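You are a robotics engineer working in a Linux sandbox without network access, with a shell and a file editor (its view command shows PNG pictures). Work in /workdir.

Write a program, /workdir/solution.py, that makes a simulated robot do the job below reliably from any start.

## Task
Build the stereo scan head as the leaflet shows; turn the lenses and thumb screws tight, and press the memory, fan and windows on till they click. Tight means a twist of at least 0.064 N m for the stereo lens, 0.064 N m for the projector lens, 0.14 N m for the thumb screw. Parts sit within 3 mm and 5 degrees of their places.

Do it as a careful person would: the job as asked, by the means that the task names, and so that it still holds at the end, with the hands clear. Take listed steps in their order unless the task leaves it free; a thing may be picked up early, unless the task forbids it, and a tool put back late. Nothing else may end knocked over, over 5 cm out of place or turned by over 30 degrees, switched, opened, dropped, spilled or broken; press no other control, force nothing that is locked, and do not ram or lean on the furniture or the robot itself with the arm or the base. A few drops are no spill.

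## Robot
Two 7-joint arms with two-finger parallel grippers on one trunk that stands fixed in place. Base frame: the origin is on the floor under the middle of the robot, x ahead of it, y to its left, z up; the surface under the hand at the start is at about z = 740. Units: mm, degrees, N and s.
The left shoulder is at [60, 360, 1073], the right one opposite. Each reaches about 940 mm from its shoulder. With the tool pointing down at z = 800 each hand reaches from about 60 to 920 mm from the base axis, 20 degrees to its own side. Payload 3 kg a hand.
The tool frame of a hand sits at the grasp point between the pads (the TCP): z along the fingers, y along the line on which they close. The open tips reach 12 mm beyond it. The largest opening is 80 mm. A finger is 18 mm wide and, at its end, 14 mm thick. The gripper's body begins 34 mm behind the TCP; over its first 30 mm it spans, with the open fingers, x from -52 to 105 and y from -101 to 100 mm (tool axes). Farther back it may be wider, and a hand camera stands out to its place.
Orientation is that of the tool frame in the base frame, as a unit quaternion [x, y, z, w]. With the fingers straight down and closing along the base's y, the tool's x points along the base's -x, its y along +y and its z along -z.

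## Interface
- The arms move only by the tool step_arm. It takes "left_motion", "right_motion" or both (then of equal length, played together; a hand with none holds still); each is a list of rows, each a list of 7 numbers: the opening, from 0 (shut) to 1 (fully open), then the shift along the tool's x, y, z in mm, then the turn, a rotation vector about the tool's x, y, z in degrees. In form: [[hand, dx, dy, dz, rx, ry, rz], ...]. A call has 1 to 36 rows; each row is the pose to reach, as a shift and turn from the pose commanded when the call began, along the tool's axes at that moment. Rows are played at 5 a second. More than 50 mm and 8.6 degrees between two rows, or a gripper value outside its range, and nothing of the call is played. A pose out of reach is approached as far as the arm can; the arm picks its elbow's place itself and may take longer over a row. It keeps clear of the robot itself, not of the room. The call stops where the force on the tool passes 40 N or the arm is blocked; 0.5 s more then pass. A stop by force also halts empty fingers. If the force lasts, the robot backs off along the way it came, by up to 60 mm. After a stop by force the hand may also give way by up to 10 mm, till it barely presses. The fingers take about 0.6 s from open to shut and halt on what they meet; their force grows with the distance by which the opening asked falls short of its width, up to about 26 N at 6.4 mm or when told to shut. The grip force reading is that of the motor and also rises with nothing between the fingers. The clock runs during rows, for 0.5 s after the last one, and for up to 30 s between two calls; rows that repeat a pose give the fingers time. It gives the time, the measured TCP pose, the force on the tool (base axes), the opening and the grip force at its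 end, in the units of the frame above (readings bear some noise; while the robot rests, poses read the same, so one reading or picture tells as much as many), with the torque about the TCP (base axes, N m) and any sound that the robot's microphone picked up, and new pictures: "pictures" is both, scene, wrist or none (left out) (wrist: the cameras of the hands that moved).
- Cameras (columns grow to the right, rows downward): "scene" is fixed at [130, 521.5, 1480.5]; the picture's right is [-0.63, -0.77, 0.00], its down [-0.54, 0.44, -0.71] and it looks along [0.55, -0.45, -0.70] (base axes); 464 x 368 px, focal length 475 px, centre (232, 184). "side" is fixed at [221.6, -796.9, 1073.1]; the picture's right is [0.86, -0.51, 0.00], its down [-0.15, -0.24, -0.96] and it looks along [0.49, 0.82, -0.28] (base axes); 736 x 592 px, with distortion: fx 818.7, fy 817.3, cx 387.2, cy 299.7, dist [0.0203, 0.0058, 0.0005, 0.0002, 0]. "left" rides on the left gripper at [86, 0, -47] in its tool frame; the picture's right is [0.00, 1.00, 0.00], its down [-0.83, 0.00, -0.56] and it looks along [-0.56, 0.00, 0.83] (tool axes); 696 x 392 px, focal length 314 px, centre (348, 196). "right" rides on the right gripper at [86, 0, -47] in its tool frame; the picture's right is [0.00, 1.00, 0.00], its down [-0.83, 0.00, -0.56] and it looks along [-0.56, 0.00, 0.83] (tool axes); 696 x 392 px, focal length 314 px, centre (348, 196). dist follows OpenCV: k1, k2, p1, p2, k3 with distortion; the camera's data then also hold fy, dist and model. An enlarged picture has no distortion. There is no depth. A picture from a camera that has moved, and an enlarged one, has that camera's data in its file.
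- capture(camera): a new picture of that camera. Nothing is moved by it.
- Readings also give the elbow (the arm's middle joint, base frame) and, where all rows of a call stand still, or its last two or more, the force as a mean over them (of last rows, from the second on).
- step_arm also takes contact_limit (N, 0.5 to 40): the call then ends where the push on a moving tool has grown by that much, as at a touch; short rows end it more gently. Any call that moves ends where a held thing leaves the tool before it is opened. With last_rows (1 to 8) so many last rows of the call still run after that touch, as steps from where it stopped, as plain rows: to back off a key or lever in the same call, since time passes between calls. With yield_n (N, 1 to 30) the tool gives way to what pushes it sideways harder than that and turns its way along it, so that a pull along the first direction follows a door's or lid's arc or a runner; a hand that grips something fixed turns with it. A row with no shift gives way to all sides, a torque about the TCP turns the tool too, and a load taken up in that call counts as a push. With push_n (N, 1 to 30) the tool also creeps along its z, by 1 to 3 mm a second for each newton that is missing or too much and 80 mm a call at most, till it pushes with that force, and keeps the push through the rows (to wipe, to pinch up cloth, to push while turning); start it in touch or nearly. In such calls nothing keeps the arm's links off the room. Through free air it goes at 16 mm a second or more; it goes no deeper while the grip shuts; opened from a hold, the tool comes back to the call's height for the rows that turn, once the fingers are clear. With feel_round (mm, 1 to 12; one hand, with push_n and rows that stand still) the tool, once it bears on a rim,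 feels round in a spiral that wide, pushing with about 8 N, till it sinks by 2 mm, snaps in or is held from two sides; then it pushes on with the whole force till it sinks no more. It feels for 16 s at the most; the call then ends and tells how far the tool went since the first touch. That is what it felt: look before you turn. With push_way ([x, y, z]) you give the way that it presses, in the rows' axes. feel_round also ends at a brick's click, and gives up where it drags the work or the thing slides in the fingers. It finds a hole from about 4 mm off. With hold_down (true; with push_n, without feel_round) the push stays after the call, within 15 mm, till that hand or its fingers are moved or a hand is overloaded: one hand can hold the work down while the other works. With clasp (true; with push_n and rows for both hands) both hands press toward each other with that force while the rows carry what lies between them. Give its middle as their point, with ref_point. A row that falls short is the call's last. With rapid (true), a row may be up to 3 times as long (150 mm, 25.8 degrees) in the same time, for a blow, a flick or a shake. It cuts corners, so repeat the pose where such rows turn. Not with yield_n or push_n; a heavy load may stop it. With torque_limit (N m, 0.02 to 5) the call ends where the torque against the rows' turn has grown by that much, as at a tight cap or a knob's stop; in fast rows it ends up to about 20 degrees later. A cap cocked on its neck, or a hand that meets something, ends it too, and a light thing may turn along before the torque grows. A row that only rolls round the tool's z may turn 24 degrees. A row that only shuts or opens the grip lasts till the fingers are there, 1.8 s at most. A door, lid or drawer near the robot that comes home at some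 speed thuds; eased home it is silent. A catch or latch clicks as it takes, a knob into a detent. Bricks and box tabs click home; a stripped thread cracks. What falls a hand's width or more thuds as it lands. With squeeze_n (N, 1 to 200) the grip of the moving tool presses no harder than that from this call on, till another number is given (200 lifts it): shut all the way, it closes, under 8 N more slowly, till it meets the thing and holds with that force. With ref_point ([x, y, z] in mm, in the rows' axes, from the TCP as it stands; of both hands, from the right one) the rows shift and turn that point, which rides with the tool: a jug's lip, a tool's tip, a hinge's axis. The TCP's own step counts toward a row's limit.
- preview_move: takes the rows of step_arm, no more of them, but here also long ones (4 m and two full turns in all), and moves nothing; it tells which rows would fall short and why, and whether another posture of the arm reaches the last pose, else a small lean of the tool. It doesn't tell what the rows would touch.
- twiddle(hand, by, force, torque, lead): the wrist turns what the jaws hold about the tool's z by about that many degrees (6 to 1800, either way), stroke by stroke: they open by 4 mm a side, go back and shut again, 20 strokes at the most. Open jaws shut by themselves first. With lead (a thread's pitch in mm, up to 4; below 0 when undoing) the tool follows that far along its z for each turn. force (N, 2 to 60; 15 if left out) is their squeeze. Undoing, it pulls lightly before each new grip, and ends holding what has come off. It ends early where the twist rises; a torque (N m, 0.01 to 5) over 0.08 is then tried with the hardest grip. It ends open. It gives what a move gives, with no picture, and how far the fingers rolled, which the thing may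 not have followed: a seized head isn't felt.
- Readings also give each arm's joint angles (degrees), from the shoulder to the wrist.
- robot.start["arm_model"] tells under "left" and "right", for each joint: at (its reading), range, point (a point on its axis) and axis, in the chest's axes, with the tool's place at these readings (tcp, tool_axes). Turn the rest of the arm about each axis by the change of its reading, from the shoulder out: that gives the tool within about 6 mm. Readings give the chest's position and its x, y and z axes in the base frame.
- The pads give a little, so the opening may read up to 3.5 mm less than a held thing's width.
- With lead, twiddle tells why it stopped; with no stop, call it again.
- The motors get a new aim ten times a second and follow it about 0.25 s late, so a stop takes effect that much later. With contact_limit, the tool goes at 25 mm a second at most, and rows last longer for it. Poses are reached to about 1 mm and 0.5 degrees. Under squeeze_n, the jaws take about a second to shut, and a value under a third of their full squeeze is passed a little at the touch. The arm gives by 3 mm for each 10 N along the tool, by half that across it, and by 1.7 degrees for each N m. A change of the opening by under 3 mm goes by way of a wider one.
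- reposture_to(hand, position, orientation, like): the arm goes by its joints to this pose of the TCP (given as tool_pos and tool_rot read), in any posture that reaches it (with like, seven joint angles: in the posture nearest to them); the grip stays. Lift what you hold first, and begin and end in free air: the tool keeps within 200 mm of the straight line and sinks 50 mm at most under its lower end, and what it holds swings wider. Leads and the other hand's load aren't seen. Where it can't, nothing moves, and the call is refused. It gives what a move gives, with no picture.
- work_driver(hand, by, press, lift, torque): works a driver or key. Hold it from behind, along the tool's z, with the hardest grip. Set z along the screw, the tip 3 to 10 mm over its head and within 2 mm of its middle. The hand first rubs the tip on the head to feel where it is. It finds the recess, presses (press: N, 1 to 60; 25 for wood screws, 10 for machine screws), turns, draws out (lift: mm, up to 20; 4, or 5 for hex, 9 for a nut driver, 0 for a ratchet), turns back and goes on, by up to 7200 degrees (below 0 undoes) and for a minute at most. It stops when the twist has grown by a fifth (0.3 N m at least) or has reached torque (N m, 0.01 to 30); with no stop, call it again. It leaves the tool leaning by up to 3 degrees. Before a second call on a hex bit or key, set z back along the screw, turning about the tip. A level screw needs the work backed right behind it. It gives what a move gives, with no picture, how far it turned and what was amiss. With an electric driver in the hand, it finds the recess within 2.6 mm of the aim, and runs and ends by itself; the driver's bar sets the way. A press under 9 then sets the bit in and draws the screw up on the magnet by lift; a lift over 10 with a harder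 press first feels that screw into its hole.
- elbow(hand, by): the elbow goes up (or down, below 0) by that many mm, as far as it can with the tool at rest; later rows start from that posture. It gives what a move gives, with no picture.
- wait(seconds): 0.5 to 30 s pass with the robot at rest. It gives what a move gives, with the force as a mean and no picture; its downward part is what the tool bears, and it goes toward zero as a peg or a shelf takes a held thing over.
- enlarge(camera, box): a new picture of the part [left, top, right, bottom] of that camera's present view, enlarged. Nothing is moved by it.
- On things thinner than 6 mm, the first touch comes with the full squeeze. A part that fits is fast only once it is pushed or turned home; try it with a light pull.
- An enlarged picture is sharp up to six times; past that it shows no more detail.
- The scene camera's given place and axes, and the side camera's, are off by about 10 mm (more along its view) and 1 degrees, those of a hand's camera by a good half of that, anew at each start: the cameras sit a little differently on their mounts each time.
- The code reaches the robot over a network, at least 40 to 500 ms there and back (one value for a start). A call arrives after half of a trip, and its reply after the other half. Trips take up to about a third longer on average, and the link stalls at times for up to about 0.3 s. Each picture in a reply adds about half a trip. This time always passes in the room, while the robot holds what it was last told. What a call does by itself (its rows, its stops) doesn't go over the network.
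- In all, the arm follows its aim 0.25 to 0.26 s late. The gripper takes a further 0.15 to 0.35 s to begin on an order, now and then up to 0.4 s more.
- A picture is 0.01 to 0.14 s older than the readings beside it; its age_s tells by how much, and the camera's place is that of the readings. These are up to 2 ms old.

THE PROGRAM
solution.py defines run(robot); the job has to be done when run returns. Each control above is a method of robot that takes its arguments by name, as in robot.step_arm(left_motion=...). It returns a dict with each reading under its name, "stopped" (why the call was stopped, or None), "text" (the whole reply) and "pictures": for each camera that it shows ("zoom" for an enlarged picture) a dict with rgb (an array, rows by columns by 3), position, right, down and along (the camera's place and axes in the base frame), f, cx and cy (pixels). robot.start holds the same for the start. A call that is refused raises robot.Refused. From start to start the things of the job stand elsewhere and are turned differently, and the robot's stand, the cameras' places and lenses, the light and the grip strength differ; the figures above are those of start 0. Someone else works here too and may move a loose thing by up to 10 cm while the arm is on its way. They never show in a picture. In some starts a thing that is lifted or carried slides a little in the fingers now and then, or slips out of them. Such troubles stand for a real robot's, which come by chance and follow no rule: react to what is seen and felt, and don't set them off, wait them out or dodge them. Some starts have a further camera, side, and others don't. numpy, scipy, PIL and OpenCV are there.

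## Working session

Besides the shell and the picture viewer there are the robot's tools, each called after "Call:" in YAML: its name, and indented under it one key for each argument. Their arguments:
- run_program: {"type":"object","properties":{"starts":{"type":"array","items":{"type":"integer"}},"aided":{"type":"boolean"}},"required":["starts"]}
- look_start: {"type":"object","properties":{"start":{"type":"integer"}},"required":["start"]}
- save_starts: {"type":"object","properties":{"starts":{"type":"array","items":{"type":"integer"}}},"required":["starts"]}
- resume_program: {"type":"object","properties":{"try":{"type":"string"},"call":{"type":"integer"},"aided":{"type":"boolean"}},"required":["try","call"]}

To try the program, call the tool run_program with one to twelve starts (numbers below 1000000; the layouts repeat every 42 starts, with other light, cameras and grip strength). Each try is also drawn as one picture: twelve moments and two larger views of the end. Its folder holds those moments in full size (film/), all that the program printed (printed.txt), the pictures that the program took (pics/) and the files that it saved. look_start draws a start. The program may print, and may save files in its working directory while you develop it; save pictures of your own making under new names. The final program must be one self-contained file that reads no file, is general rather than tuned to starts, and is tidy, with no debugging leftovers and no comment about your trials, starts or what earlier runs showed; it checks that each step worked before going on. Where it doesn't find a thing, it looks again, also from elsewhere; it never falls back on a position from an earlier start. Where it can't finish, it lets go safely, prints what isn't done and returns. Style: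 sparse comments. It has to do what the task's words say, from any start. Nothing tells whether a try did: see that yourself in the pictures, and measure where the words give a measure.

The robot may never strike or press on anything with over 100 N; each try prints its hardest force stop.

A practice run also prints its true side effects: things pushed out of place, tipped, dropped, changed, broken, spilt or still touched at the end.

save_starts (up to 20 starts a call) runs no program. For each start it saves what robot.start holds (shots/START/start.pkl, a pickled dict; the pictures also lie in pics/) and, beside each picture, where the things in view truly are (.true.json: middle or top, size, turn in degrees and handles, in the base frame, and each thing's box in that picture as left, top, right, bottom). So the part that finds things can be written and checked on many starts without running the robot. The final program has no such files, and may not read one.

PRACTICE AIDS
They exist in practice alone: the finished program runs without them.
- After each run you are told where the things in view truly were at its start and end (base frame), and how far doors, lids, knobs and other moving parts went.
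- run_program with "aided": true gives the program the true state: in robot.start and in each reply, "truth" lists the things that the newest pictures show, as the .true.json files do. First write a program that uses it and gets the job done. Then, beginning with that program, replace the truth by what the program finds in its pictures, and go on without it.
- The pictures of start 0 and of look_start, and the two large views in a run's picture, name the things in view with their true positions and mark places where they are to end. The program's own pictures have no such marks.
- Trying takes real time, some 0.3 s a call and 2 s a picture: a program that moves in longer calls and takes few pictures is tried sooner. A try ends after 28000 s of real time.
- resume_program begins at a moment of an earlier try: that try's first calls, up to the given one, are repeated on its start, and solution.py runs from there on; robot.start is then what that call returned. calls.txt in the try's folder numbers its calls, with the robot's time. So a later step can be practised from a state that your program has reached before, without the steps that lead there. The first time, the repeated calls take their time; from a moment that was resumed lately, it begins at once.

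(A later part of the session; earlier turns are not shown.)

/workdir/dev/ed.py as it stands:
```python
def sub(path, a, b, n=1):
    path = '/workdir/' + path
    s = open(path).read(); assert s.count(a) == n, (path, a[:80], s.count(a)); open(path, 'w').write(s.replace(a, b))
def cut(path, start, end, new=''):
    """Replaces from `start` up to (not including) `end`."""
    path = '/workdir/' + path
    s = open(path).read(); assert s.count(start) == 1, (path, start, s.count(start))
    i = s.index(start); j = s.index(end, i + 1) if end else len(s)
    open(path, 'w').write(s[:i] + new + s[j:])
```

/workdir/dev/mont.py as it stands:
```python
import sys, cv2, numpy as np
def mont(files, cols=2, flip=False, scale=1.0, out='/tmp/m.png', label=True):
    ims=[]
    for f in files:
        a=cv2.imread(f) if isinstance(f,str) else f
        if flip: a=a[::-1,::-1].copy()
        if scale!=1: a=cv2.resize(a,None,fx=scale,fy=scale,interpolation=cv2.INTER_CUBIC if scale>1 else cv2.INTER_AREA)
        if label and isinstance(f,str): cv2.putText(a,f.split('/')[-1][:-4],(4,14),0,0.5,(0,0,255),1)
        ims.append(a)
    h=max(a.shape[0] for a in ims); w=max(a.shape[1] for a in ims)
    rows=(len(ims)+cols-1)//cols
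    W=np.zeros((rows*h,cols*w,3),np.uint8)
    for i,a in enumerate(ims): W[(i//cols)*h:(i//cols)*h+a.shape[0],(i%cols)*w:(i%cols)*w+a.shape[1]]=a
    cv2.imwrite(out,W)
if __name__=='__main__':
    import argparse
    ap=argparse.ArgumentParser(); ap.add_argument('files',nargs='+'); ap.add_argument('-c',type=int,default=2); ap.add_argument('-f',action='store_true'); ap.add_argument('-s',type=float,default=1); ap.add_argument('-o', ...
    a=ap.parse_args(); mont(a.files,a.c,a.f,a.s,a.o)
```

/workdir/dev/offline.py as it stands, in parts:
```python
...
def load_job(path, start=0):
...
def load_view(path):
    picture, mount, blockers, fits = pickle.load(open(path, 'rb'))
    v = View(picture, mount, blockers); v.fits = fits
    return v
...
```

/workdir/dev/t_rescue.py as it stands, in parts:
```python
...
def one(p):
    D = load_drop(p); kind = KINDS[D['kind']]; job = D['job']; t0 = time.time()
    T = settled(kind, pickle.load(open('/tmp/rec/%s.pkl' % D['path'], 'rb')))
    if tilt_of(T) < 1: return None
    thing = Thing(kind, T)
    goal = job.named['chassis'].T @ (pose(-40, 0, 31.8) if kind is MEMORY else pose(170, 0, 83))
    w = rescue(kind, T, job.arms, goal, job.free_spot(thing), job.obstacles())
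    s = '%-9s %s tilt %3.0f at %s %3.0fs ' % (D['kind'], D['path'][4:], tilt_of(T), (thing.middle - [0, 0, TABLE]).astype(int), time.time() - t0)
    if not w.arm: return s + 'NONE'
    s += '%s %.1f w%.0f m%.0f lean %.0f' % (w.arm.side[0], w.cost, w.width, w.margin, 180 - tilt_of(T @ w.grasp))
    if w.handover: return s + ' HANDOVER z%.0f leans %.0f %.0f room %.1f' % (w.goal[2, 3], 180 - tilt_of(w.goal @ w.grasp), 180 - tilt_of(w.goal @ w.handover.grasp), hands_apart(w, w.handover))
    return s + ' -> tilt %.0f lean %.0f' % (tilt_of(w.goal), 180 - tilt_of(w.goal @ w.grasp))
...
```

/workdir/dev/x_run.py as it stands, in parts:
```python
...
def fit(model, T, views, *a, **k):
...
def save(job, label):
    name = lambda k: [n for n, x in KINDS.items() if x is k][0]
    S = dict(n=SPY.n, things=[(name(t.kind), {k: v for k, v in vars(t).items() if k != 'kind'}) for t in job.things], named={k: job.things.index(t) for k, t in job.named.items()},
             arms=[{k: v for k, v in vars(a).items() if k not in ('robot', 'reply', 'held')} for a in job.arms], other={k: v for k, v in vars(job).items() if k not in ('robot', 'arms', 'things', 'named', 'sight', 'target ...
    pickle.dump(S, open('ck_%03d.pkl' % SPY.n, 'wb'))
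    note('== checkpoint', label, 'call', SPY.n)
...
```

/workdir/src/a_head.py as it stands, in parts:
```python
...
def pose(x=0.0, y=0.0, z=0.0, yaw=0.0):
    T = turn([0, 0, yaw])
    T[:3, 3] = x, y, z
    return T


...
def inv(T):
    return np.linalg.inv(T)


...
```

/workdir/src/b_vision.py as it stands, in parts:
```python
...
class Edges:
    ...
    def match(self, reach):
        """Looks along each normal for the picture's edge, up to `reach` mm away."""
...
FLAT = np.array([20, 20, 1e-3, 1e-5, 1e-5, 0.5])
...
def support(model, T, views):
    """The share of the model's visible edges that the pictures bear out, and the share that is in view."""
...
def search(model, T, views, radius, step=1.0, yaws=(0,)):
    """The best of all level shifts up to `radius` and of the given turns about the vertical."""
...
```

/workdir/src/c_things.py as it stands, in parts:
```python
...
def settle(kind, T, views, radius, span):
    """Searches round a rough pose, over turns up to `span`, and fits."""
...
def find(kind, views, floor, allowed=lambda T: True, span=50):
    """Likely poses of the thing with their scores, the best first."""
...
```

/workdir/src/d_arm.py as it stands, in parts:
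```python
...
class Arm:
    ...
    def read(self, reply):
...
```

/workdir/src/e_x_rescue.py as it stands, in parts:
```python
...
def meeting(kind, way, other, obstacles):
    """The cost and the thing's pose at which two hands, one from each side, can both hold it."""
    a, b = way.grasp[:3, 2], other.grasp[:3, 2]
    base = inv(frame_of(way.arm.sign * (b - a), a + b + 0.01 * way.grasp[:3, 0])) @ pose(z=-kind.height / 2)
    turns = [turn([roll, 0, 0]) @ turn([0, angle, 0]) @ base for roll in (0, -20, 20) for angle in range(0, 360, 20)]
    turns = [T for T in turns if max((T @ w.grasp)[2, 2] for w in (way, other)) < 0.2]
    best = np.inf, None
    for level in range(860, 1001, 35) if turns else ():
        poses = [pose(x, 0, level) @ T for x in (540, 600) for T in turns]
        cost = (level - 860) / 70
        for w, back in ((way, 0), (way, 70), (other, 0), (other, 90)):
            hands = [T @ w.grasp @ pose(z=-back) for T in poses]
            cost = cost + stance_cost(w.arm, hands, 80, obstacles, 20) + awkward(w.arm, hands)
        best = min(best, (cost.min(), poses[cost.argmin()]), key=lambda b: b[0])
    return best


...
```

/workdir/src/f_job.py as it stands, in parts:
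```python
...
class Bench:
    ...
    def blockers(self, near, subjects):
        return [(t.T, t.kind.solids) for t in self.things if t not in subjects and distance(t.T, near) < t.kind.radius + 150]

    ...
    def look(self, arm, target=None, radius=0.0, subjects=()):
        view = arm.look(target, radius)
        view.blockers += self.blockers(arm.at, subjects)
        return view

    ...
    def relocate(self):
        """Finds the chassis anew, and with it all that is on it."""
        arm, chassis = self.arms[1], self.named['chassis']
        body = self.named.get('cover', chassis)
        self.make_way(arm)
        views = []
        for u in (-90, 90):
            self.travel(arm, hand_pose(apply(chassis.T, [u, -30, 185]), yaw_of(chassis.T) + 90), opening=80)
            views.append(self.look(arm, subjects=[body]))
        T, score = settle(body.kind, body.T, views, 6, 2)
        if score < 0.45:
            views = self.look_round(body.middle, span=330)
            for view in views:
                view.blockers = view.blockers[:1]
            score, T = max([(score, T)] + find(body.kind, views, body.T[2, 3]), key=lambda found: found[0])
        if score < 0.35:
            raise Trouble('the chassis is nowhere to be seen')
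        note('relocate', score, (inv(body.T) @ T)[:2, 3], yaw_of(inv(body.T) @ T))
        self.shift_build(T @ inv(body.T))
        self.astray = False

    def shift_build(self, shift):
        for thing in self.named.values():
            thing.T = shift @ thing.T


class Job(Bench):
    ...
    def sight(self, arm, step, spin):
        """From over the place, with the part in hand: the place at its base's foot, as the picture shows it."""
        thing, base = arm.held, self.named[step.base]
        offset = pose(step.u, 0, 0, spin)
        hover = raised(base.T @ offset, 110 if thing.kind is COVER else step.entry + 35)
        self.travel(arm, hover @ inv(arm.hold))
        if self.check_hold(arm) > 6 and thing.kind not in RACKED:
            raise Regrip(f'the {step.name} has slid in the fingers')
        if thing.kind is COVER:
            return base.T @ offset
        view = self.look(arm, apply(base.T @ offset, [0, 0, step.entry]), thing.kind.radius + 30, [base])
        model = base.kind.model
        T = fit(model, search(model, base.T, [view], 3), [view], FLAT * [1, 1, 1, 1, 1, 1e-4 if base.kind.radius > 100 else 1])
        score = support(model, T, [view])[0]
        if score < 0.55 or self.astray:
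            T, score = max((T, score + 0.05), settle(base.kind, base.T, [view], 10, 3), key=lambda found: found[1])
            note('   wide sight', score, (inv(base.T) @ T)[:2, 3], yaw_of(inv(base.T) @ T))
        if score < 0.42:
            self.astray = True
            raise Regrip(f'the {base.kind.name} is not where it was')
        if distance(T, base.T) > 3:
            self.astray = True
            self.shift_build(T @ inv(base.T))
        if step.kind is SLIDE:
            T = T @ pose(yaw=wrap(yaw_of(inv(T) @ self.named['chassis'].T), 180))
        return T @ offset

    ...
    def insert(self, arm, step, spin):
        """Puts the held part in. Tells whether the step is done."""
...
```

```bash
cd /workdir; cp -r src old/src_v7; python3 - <<'E'
import sys; sys.path.insert(0,'dev')
from ed import *
sub('src/f_job.py', """        model = base.kind.model
        T = fit(model, search(model, base.T, [view], 3), [view], FLAT * [1, 1, 1, 1, 1, 1e-4 if base.kind.radius > 100 else 1])
        score = support(model, T, [view])[0]
""", """        model, free = base.kind.model, FLAT * [1, 1, 1, 1, 1, 1e-4 if base.kind.radius > 100 else 1]
        T, shifted = (fit(model, start, [view], free) for start in (base.T, search(model, base.T, [view], 3)))
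        if support(model, shifted, [view])[0] > support(model, T, [view])[0] + 0.08:
            T = shifted
        score = support(model, T, [view])[0]
""")
E
grep -h "^relocate" runs/03[1-7]_start*/log.txt | awk '{print $2}' | sort | tr '\n' ' '; cat dev/offline.py; grep -n "table" -i start0/pics/*.json | head -3; sed -n 1,40p dev/drops.py
```

```text
0.44 0.46 0.48 0.48 0.49 0.50 0.51 0.51 0.53 0.53 0.53 0.54 0.54 0.54 0.55 0.55 0.55 0.56 0.56 0.56 0.56 0.56 0.57 0.57 0.57 0.57 0.58 0.58 0.58 0.58 0.59 0.59 0.59 0.59 0.59 0.59 0.60 0.60 0.60 0.60 0.61 0.62 0.62 0.62 0.63 0.63 0.63 0.64 0.65 0.67 0.68 0.72 0.73 0.82 0.84 import glob, json, pickle, types, sys
exec(''.join(open(f).read() for f in sorted(glob.glob('/workdir/src/*.py'))))
np.set_printoptions(precision=2, suppress=True, linewidth=200)
note = print
KINDS = {n: x for n, x in list(globals().items()) if isinstance(x, Kind)}
def load_job(path, start=0):
    S = pickle.load(open(path, 'rb'))
    job = Job(types.SimpleNamespace(start=pickle.load(open('/workdir/shots/%d/start.pkl' % start, 'rb'))))
    for n, d in S['things']:
        t = Thing(KINDS[n], d['T']); vars(t).update(d); job.things.append(t)
    job.named = {k: job.things[i] for k, i in S['named'].items()}
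    for a, d in zip(job.arms, S['arms']): vars(a).update(d)
    vars(job).update(S['other'])
    return job
def load_view(path):
    picture, mount, blockers, fits = pickle.load(open(path, 'rb'))
    v = View(picture, mount, blockers); v.fits = fits
    return v
def draw(v, items, scale=1):
    im = cv2.resize(v.rgb.astype(np.uint8)[:, :, ::-1], None, fx=scale, fy=scale, interpolation=cv2.INTER_CUBIC)
    for model, T in items:
        for p in Edges(model, T, v).uv:
            cv2.circle(im, tuple(int(x) for x in np.round(((p + 0.5) * scale - 0.5) * 16)), 14, (255, 0, 255), -1, cv2.LINE_AA, 4)
    return im
sys.path.insert(0, '/workdir/dev')
from mont import mont
exec(open('/workdir/dev/offline.py').read())
def load_drop(path):
    D = pickle.load(open(path, 'rb')); D['path'] = path.split('/')[-2][:3] + '_' + path.split('start')[1].replace('/drop_', '_')[:-4]
    for k in ('wide', 'close'): D[k] = [View(*x) for x in D[k]]
    job = Job(types.SimpleNamespace(start=pickle.load(open('/workdir/shots/0/start.pkl', 'rb'))))
    for n, T in D['things']:
        if n.startswith('blob'):
            r, h = map(float, n.split('_')[1:3]); k = Kind('blob', [rod(r, 0, max(h, 1))], 0, ('any', 0, 0))
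        else: k = KINDS[n]
        job.things.append(Thing(k, T))
    job.leaflet = D['leaflet']; job.named = {'chassis': job.things[0]}; D['job'] = job
    return D
PATHS = sorted(glob.glob('/workdir/runs/*/drop_*.pkl'))
```

```bash
cd /workdir; cat > dev/t_reloc.py <<'E'
exec(open('/workdir/dev/offline.py').read())
import re, os
note = lambda *a: None
for f in sorted(sum((glob.glob('/workdir/runs/%s_start*/log.txt' % p) for p in sys.argv[1:]), [])):
    d = os.path.dirname(f); L = open(f).read().split('\n')
    for i, l in enumerate(L):
        m = re.match(r'== checkpoint (.*) call (\d+)', l)
        if m: ck = int(m[2])
        if l.startswith('relocate'):
            n = int(re.search(r'#(\d+)', L[i - 1])[1]); v = load_view('%s/v%03d.pkl' % (d, n)); job = load_job('%s/ck_%03d.pkl' % (d, ck))
            body = job.named.get('cover', job.named['chassis']); T = v.fits[-1][2]
            job.shift_build(T @ inv(body.T))
            a = support(body.kind.model, T, [v]); v.blockers += job.blockers(body.T, [body]); b = support(body.kind.model, T, [v])
            print(d[-11:], n, body.kind.name, l.split()[1], '%.2f %.2f -> %.2f %.2f' % (*a, *b))
E
python3 dev/t_reloc.py 036 037
```

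```text
036_start52 421 chassis 0.56 0.56 0.65 -> 0.59 0.59
036_start53 401 chassis 0.55 0.52 0.69 -> 0.56 0.63
036_start54 422 chassis 0.64 0.63 0.69 -> 0.67 0.63
036_start55 408 chassis 0.59 0.56 0.64 -> 0.60 0.59
036_start56 513 chassis 0.54 0.53 0.67 -> 0.57 0.61
036_start57 401 chassis 0.56 0.53 0.68 -> 0.56 0.62
036_start58 459 chassis 0.62 0.60 0.65 -> 0.64 0.59
036_start59 401 chassis 0.51 0.49 0.63 -> 0.51 0.58
036_start60 443 chassis 0.57 0.56 0.63 -> 0.59 0.57
036_start61 395 chassis 0.55 0.53 0.68 -> 0.56 0.61
037_start20 411 chassis 0.46 0.47 0.60 -> 0.48 0.56
037_start21 378 chassis 0.56 0.55 0.67 -> 0.58 0.58
037_start22 193 chassis 0.53 0.55 0.73 -> 0.57 0.67
037_start22 454 chassis 0.53 0.52 0.66 -> 0.55 0.60
037_start23 431 chassis 0.63 0.63 0.66 -> 0.67 0.59
037_start24 516 chassis 0.55 0.53 0.68 -> 0.57 0.61
037_start25 478 chassis 0.59 0.57 0.67 -> 0.61 0.60
037_start26 472 chassis 0.57 0.56 0.63 -> 0.59 0.58
037_start27 459 chassis 0.60 0.58 0.67 -> 0.62 0.61
037_start28 527 chassis 0.58 0.56 0.68 -> 0.60 0.61
037_start29 429 chassis 0.44 0.25 0.97 -> 0.23 0.58
037_start30 380 chassis 0.62 0.59 0.65 -> 0.63 0.59
037_start31 444 chassis 0.59 0.58 0.70 -> 0.62 0.63
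```

```bash
cd /workdir; grep -n -B22 -A3 "^relocate" runs/037_start29/log.txt | cut -c1-170; ls runs/037_start29/v4[12]*.jpg
```

```text
500-   #409 step_arm r 7 {'contact_limit': 6} t=1097 j=10,46,20,94,-21,44,-61 p=[662.6 -41.  807.7] F=[-0.3 -0.4 -0.9] M=-0.020 g=45 w=20.8 
501-   #410 step_arm r 4  t=1098 j=10,46,20,94,-21,44,-61 p=[662.2 -40.  807.5] F=[ 0.4 -0.4 -0.8] M=0.010 g=44 w=20.8 
502-   #411 step_arm r 4  t=1099 j=10,46,20,94,-21,44,-61 p=[662.2 -40.  807.6] F=[ 0.2  0.6 -0.3] M=0.040 g=44 w=20.8 
503-   #412 step_arm r 4  t=1101 j=10,46,20,94,-21,43,-61 p=[663.2 -41.1 807.3] F=[-0.9 -0.7 -0.1] M=0.000 g=44 w=20.8 
504-   #413 step_arm r 4  t=1102 j=10,46,20,94,-21,43,-60 p=[662.8 -40.1 807.9] F=[ 0.   0.3 -1.1] M=-0.010 g=44 w=20.8 
505-   #414 step_arm r 16 {'push_n': 4, 'yield_n': 1.5} t=1106 j=11,47,20,94,-21,43,-60 p=[662.4 -39.9 797.1] F=[-0.5 -0.5  2.5] M=-0.010 g=44 w=20.8 
506-   level [-0.45 -0.27 -0.3 ] [ 0.18  0.15 -0.37]
507-   #415 step_arm r 5 {'push_n': 1} t=1108 j=11,47,20,94,-21,43,-60 p=[662.4 -39.9 797.1] F=[0.1 0.  0.9] M=0.000 g=44 w=20.8 
508-   #416 step_arm r 3  t=1109 j=11,47,20,94,-21,43,-60 p=[662.4 -39.9 797.1] F=[0.9 0.1 0.4] M=0.000 g=0 w=29.0 
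509-   #417 step_arm r 7  t=1111 j=9,42,22,96,-20,46,-61 p=[661.3 -39.3 843.5] F=[ 0.1 -0.2  0.1] M=0.030 g=0 w=29.0 
510-      fit #418 ['TEXTURE'] moved [0.05 0.65 0.  ] [ 0.   -0.   -0.31] support 0.75 0.88
511-   left [-0.4   0.38] 0.68 0.75
512-== checkpoint texture camera call 418
513-   #419 step_arm r 18  t=1116 j=32,38,10,85,-7,58,33 p=[605.9  99.1 923.6] F=[-0.4  1.3 -1. ] M=0.020 g=0 w=80.2 
514-   #421 step_arm r 8  t=1118 j=19,26,8,105,-5,49,18 p=[637.  -76.5 923.7] F=[-0.3  0.4  0.1] M=-0.010 g=0 w=80.2 
515-      fit #422 ['CHASSIS'] moved [ 0.3  -0.38  0.  ] [-0.    0.    0.05] support 0.44 0.65
516-   #423 step_arm r 11  t=1122 j=-1,-18,-8,144,-3,54,-7 p=[ 479.6 -429.4 1030.5] F=[-1.  -0.1  0.6] M=-0.020 g=0 w=80.2 
517-   #424 step_arm l 15  t=1126 j=24,21,13,99,-0,62,66 p=[ 577.9  -22.9 1015.3] F=[ 0.6  0.2 -0.5] M=0.020 g=0 w=80.0 
518-   #426 step_arm l 21  t=1131 j=18,33,21,78,-27,84,-46 p=[ 650.    35.  1028.5] F=[ 0.1  0.2 -1.1] M=-0.020 g=0 w=80.0 
519-   #428 step_arm l 21  t=1136 j=5,48,41,67,-31,71,-166 p=[ 720.5  -22.2 1014.1] F=[ 0.3 -0.8 -0.8] M=-0.010 g=0 w=80.0 
520-      fit #429 ['CHASSIS'] moved [-0.07 -0.74  0.  ] [ 0.   -0.    0.18] support 0.44 0.99
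521-      fit #429 ['CHASSIS'] moved [ 0.27 -0.25  0.  ] [0.   0.   0.55] support 0.25 0.91
522:relocate 0.44 [0.3  1.62] 0.05
523-cover / cover relay right 4.10 [64.55 -0.56 70.97] (array([34.94, -4.25,  0.  ]), -89.98554367734125) 8 58.80 None
524-   #430 step_arm l 20  t=1148 j=-21,-9,26,136,6,52,-53 p=[ 542.1  314.1 1026.6] F=[-0.8 -0.1 -1. ] M=0.030 g=0 w=80.0 
525-   #431 step_arm l 9  t=1150 j=-34,-20,24,144,10,54,-18 p=[ 480.   429.2 1030.9] F=[-0.3 -0.3  0.3] M=0.010 g=0 w=80.0 
runs/037_start29/v418.jpg
runs/037_start29/v422.jpg
runs/037_start29/v429.jpg
```

```bash
cd /workdir; grep -hE " (relay|handover) (left|right)" runs/03[67]_start*/log.txt | sed -E 's/ (left|right) [0-9].*//' | sort | uniq -c | sort -rn; grep -hE "^LOST|^REGRIP" runs/03[67]_start*/log.txt | sort | uniq -c | sort -rn; grep -h "^leaflet" runs/03[67]_start*/log.txt | head -3; grep -h "^chassis" runs/03[67]_start*/log.txt | awk '{print $2,$3,$4,$5,$6}' | tr '\n' ';'
```

```text
     19 cover / cover relay
      3 left camera / camera module relay
      3 board / processor board relay
      2 texture camera / texture camera relay
      2 left lens / stereo lens relay
      1 slide / stripe slide handover
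      1 right camera / camera module relay
      1 projector lens / projector lens relay
      1 left screw / thumb screw handover
      1 heat sink / heat sink relay
      3 LOST the thumb screw has left the fingers
      3 LOST the stereo lens has left the fingers
      2 LOST the texture camera has left the fingers
      2 LOST the stripe slide has left the fingers
      2 LOST the red window has left the fingers
      2 LOST the heat sink has left the fingers
      2 LOST the drying cartridge is not where it was
      2 LOST the camera module has left the fingers
      1 REGRIP the board has slid in the fingers
      1 LOST the red window is not where it was
      1 LOST the projector lens is not where it was
      1 LOST the projector lens has left the fingers
      1 LOST the processor board is not where it was
      1 LOST the pattern projector is not where it was
      1 LOST the heat sink is not where it was
      1 LOST the green window has left the fingers
      1 LOST the camera module is not where it was
leaflet [933.92  87.64 747.  ] -86.08
leaflet [963.78 -31.49 747.  ] -83.60
leaflet [953.68   5.46 747.  ] -95.90
[665.11 30. 740. ] -88.00;[684.19 -18.46 740. ] -102.27;[673.86 -13.77 740. ] -76.05;[659.76 18.79 740. ] -90.73;[709.31 -20.75 740. ] -88.52;[707.64 -11.62 740. ] -86.43;[690.58 -13.84 740. ] -92.99;[664.25 -10.41 740. ] -84.70;[651.61 -10.91 740. ] -105.94;[718. 1.18 740. ] -87.28;[685.66 -10.76 740. ] -91.64;[661.9 -2.54 740. ] -93.57;[643.18 -0.36 740. ] -90.44;[648.22 -1.23 740. ] -83.55;[646.5 -2.5 740. ] -93.07;[681.01 27.95 740. ] -93.75;[689.43 -15.08 740. ] -83.07;[704.88 10.36 740. ] -88.53;[717.55 17.75 740. ] -92.02;[650.77 17.24 740. ] -79.33;[669.02 6.55 740. ] -81.47;[649.8 -0.61 740. ] -96.69;
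```

```bash
cd /workdir; (python3 dev/t_rescue.py SCREW SLIDE MEMORY > /tmp/r0.txt 2>&1); python3 - <<'E'
import sys; sys.path.insert(0,'dev')
from ed import *
sub('src/f_job.py', """            views.append(self.look(arm, subjects=[body]))
        T, score = settle(body.kind, body.T, views, 6, 2)
""", """            views.append(self.look(arm, subjects=[body]))
            views[-1].blockers += self.blockers(body.T, [body])
        T, score = settle(body.kind, body.T, views, 6, 2)
""")
sub('src/f_job.py', """            score, T = max([(score, T)] + find(""", """            score, T = max([(score + 0.03, T)] + find(""")
sub('src/e_x_rescue.py', """        poses = [pose(x, 0, level) @ T for x in (540, 600) for T in turns]
        cost = (level - 860) / 70
""", """        poses = [pose(x, 0, level) @ T for x in (540, 580, 620) for T in turns]
        cost = (level - 860) / 70 + np.array([620 - T[0, 3] for T in poses]) / 50
""")
sub('dev/t_rescue.py', "' HANDOVER z%.0f leans %.0f %.0f room %.1f' % (w.goal[2, 3],", "' HANDOVER x%.0f z%.0f leans %.0f %.0f room %.1f' % (w.goal[0, 3], w.goal[2, 3],")
E
python3 dev/t_rescue.py SCREW SLIDE MEMORY > /tmp/r1.txt 2>&1; cat /tmp/r0.txt; echo; cat /tmp/r1.txt
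```

```text
MEMORY    10_07 tilt  90 at [716 411   1]  36s l 28.7 w24 m7 lean 0 -> tilt 90 lean 0
MEMORY    11_12 tilt  90 at [646 127   1]   6s r 16.7 w32 m7 lean 0 HANDOVER z855 leans 25 65 room 9.0
MEMORY    12_00 tilt  90 at [635 217   1]   8s l 16.3 w32 m7 lean 0 HANDOVER z853 leans 57 57 room 6.7
MEMORY    16_10 tilt  90 at [674  63  17]   6s l 19.0 w32 m7 lean 0 HANDOVER z894 leans 83 83 room 6.7
MEMORY    17_02 tilt  90 at [747 110   1]  29s l 30.0 w24 m7 lean 0 -> tilt 90 lean 0
SCREW     10_00 tilt  90 at [738  78  10]   7s l 7.3 w26 m7 lean 30 -> tilt 90 lean 30
SCREW     11_01 tilt  61 at [643 182   7]   9s l 9.4 w21 m4 lean 30 -> tilt 0 lean 31
SCREW     13_06 tilt  62 at [612 426   7]   3s l 6.0 w21 m7 lean 50 -> tilt 0 lean 12
SCREW     14_14 tilt 180 at [740  60  28]  15s l 4.3 w4 m7 lean 10 HANDOVER z894 leans 85 85 room 7.0
SCREW     16_06 tilt 180 at [639 -10  12]  16s l 5.6 w4 m7 lean 10 HANDOVER z895 leans 91 91 room 7.0
SLIDE     10_13 tilt  90 at [506 -49   6]  19s l 11.6 w14 m7 lean 20 -> tilt 20 lean 50
SLIDE     12_12 tilt 180 at [692 -71  23]  28s r 12.5 w14 m7 lean 0 HANDOVER z860 leans 90 90 room 4.0
SLIDE     13_15 tilt  90 at [ 508 -482    6]  16s r 14.4 w14 m7 lean 50 HANDOVER z894 leans 89 89 room 4.5
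SLIDE     14_04 tilt  90 at [ 764 -379    6]  19s r 13.0 w14 m7 lean 10 HANDOVER z856 leans 32 70 room 3.5
SLIDE     17_13 tilt  90 at [769  60   6]  14s r 13.9 w14 m7 lean 30 HANDOVER z854 leans 30 68 room 5.1

MEMORY    10_07 tilt  90 at [716 411   1]  35s l 28.9 w24 m7 lean 0 -> tilt 90 lean 0
MEMORY    11_12 tilt  90 at [646 127   1]   5s r 16.8 w32 m7 lean 0 HANDOVER x620 z855 leans 25 65 room 9.0
MEMORY    12_00 tilt  90 at [635 217   1]   6s l 16.3 w32 m7 lean 0 HANDOVER x615 z857 leans 41 75 room 6.7
MEMORY    16_10 tilt  90 at [674  63  17]   6s l 19.2 w32 m7 lean 0 HANDOVER x615 z851 leans 75 41 room 6.7
MEMORY    17_02 tilt  90 at [747 110   1]  34s l 30.2 w24 m7 lean 0 -> tilt 90 lean 0
SCREW     10_00 tilt  90 at [738  78  10]   8s l 7.3 w26 m7 lean 30 -> tilt 90 lean 30
SCREW     11_01 tilt  61 at [643 182   7]  11s l 9.4 w21 m4 lean 30 -> tilt 0 lean 31
SCREW     13_06 tilt  62 at [612 426   7]   4s l 6.0 w21 m7 lean 50 -> tilt 0 lean 12
SCREW     14_14 tilt 180 at [740  60  28]  16s l 4.3 w4 m7 lean 10 HANDOVER x621 z894 leans 88 88 room 7.0
SCREW     16_06 tilt 180 at [639 -10  12]  17s l 5.6 w4 m7 lean 10 HANDOVER x619 z895 leans 91 91 room 7.0
SLIDE     10_13 tilt  90 at [506 -49   6]  24s l 11.6 w14 m7 lean 20 -> tilt 20 lean 50
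SLIDE     12_12 tilt 180 at [692 -71  23]  32s r 13.5 w14 m7 lean 0 HANDOVER x620 z930 leans 90 90 room 4.0
SLIDE     13_15 tilt  90 at [ 508 -482    6]  17s r 14.6 w14 m7 lean 50 HANDOVER x624 z894 leans 89 89 room 4.5
SLIDE     14_04 tilt  90 at [ 764 -379    6]  20s r 13.0 w14 m7 lean 10 HANDOVER x622 z856 leans 32 70 room 3.5
SLIDE     17_13 tilt  90 at [769  60   6]  15s r 13.9 w14 m7 lean 30 HANDOVER x622 z854 leans 30 68 room 5.1
```

```bash
cd /workdir; python3 - <<'E'
import sys; sys.path.insert(0,'dev')
from ed import *
sub('src/e_x_rescue.py', """        poses = [pose(x, 0, level) @ T for x in (540, 580, 620) for T in turns]
        cost = (level - 860) / 70 + np.array([620 - T[0, 3] for T in poses]) / 50
""", """        poses = [pose(x, 0, level) @ T for x in (540, 600) for T in turns]
        cost = (level - 860) / 70 + np.repeat([1.5, 0], len(turns))
""")
E
python3 dev/t_rescue.py SCREW SLIDE MEMORY; python3 -m pyflakes --version; python3 -m pycodestyle --version
```

```text
MEMORY    10_07 tilt  90 at [716 411   1]  42s l 28.8 w24 m7 lean 0 -> tilt 90 lean 0
MEMORY    11_12 tilt  90 at [646 127   1]   4s r 16.8 w32 m7 lean 0 HANDOVER x600 z855 leans 25 65 room 9.0
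MEMORY    12_00 tilt  90 at [635 217   1]   8s l 16.3 w32 m7 lean 0 HANDOVER x595 z853 leans 57 57 room 6.7
MEMORY    16_10 tilt  90 at [674  63  17]   8s l 19.1 w32 m7 lean 0 HANDOVER x595 z853 leans 57 57 room 6.7
MEMORY    17_02 tilt  90 at [747 110   1]  37s l 30.2 w24 m7 lean 0 -> tilt 90 lean 0
SCREW     10_00 tilt  90 at [738  78  10]   7s l 7.3 w26 m7 lean 30 -> tilt 90 lean 30
SCREW     11_01 tilt  61 at [643 182   7]  13s l 9.4 w21 m4 lean 30 -> tilt 0 lean 31
SCREW     13_06 tilt  62 at [612 426   7]   4s l 6.0 w21 m7 lean 50 -> tilt 0 lean 12
SCREW     14_14 tilt 180 at [740  60  28]  18s l 4.3 w4 m7 lean 10 HANDOVER x600 z894 leans 85 85 room 7.0
SCREW     16_06 tilt 180 at [639 -10  12]  19s l 5.6 w4 m7 lean 10 HANDOVER x599 z895 leans 91 91 room 7.0
SLIDE     10_13 tilt  90 at [506 -49   6]  26s l 11.6 w14 m7 lean 20 -> tilt 20 lean 50
SLIDE     12_12 tilt 180 at [692 -71  23]  37s r 13.0 w14 m7 lean 0 HANDOVER x600 z895 leans 90 90 room 4.0
SLIDE     13_15 tilt  90 at [ 508 -482    6]  23s r 14.6 w14 m7 lean 50 HANDOVER x604 z894 leans 89 89 room 4.5
SLIDE     14_04 tilt  90 at [ 764 -379    6]  24s r 13.0 w14 m7 lean 10 HANDOVER x602 z856 leans 32 70 room 3.5
SLIDE     17_13 tilt  90 at [769  60   6]  18s r 13.9 w14 m7 lean 30 HANDOVER x602 z854 leans 30 68 room 5.1
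python3.13: No module named pyflakes
python3.13: No module named pycodestyle
```

```bash
cd /workdir; grep -HE "^LOST|^REGRIP" runs/0{29,30,31,32,33,34,35,36,37}_start*/log.txt 2>/dev/null | sed -E 's/runs\/([0-9]+)_start([0-9]+)\/log.txt:/\1 \2 /' | awk '{k=$0; sub(/^[0-9]+ [0-9]+ /,"",k); a[k]=a[k]" "$1"/"$2} END{for(k in a) print k":"a[k]}' | sort; ls runs | awk -F_ '{print $1}' | sort | uniq -c | tail -14 | tr '\n' ' '; awk 'length>120' src/*.py | wc -l;  awk 'length>130' src/*.py | wc -l; awk 'length>140' src/*.py | wc -l; ls pics | head -30
```

```text
LOST the camera module has left the fingers: 029/13 031/43 031/43 031/45 035/51 037/20 037/28
LOST the camera module is not where it was: 029/10 029/13 037/25
LOST the cover has left the fingers: 031/49 031/49 031/49
LOST the drying cartridge has left the fingers: 031/46
LOST the drying cartridge is not where it was: 036/57 036/60
LOST the green window has left the fingers: 036/60
LOST the heat sink has left the fingers: 037/28 037/31
LOST the heat sink is not where it was: 029/15 036/59
LOST the left screw has not run home: 031/42 031/47
LOST the pattern projector has left the fingers: 029/13
LOST the pattern projector is not where it was: 029/18 037/27
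LOST the processor board has left the fingers: 035/43 035/49
LOST the processor board is not where it was: 035/51 036/58
LOST the projector lens has left the fingers: 037/26
LOST the projector lens is not where it was: 037/26
LOST the red window has left the fingers: 036/58 036/60
LOST the red window is not where it was: 037/21
LOST the right screw has not run home: 031/43 031/44 031/50 031/51
LOST the stereo lens has left the fingers: 031/49 035/49 035/49 036/56 037/24 037/24
LOST the stripe slide has left the fingers: 036/56 037/27
LOST the texture camera has left the fingers: 036/58 037/24
LOST the thumb screw has left the fingers: 031/42 035/43 035/46 035/49 036/58 037/27 037/27
LOST the thumb screw is stuck: 035/46 035/46 035/46 035/46
REGRIP the board does not go in: 031/43 031/43
REGRIP the board has slid in the fingers: 037/26
REGRIP the chassis is not where it was: 031/43 031/49
REGRIP the cover does not go in: 035/46
REGRIP the cover has slid in the fingers: 029/10 032/51
REGRIP the cover is not where it was: 031/42 035/43
REGRIP the left camera has slid in the fingers: 029/13
REGRIP the texture camera has slid in the fingers: 029/11
     10 024      10 025       1 026       8 027       5 028      10 029       1 030      10 031       4 032       3 033       2 034       4 035      10 036      12 037 81
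36
13
```

```bash
cd /workdir; ls pics start0 start0/pics; find runs -iname "*leaf*" | head; ls /tmp/*.png | head -30; cat runs/037_start20/printed.txt | head; ls runs/037_start20 | grep -v "^v\|^ck" 
```

```text
pics:

start0:
pics

start0/pics:
000_left.json
000_left.png
000_right.json
000_right.png
000_scene.json
000_scene.png
000_side.json
000_side.png
/tmp/m.png
/tmp/m1.png
/tmp/m2.png
calls.txt
film
film.png
log.txt
pics
printed.txt
s183.jpg
s183.pkl
solution.py
survey.pkl
```

```bash
cd /workdir; ls runs/00[1-5]_start*/pics | head -40; ls runs/00[1-5]_start*/ | head -60
```

```text
runs/002_start0/pics:
000_left.json
000_left.png
000_right.json
000_right.png
000_scene.json
000_scene.png
000_side.json
000_side.png
002_left.json
002_left.png
003_zoom.json
003_zoom.png
005_zoom.json
005_zoom.png
006_zoom.json
006_zoom.png
007_zoom.json
007_zoom.png
008_zoom.json
008_zoom.png
009_zoom.json
009_zoom.png
010_zoom.json
010_zoom.png
011_zoom.json
011_zoom.png
012_zoom.json
012_zoom.png

runs/003_start0/pics:
000_left.json
000_left.png
000_right.json
000_right.png
000_scene.json
000_scene.png
000_side.json
000_side.png
002_left.json
runs/002_start0/:
a0.pkl
a0.png
a1.pkl
a1.png
calls.txt
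film
film.png
pics
printed.txt
solution.py

runs/003_start0/:
b0.pkl
b0.png
calls.txt
film
film.png
pics
printed.txt
s01.pkl
s01.png
s02.pkl
s02.png
s03.pkl
s03.png
s04.pkl
s04.png
s05.pkl
s05.png
s06.pkl
s06.png
s07.pkl
s07.png
s08.pkl
s08.png
s09.pkl
s09.png
s10.pkl
s10.png
s11.pkl
s11.png
s12.pkl
s12.png
solution.py
t01.pkl
t01.png
t02.pkl
t02.png

runs/004_start0/:
board_obl.pkl
board_obl.png
board_top.pkl
board_top.png
boardz_obl.pkl
boardz_obl.png
boardz_top.pkl
boardz_top.png
calls.txt
```

View /workdir/runs/002_start0/pics/003_zoom.png

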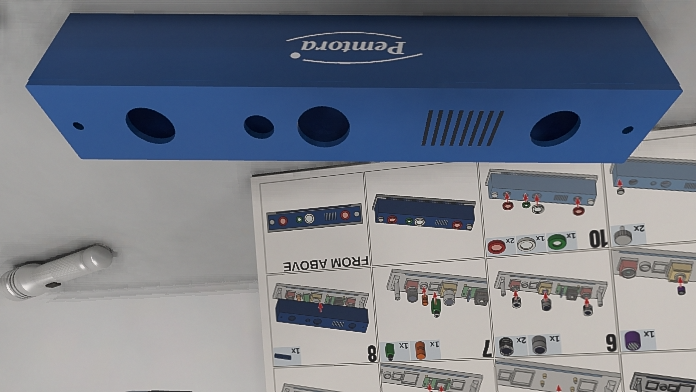

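View /workdir/runs/002_start0/a1.png

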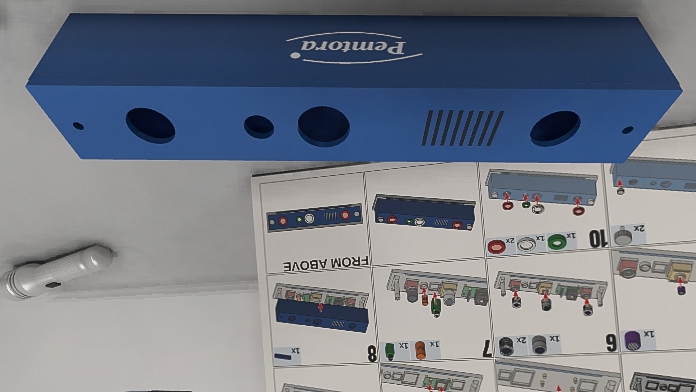

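```bash
cd /workdir; python3 dev/mont.py runs/002_start0/pics/00[5-9]_zoom.png runs/002_start0/pics/01[0-2]_zoom.png -c 2 -s 1; python3 -c "
from PIL import Image
im=Image.open('/tmp/m.png'); print(im.size); im.rotate(180).save('/tmp/m.png')"
```

```text
(1392, 1568)
```

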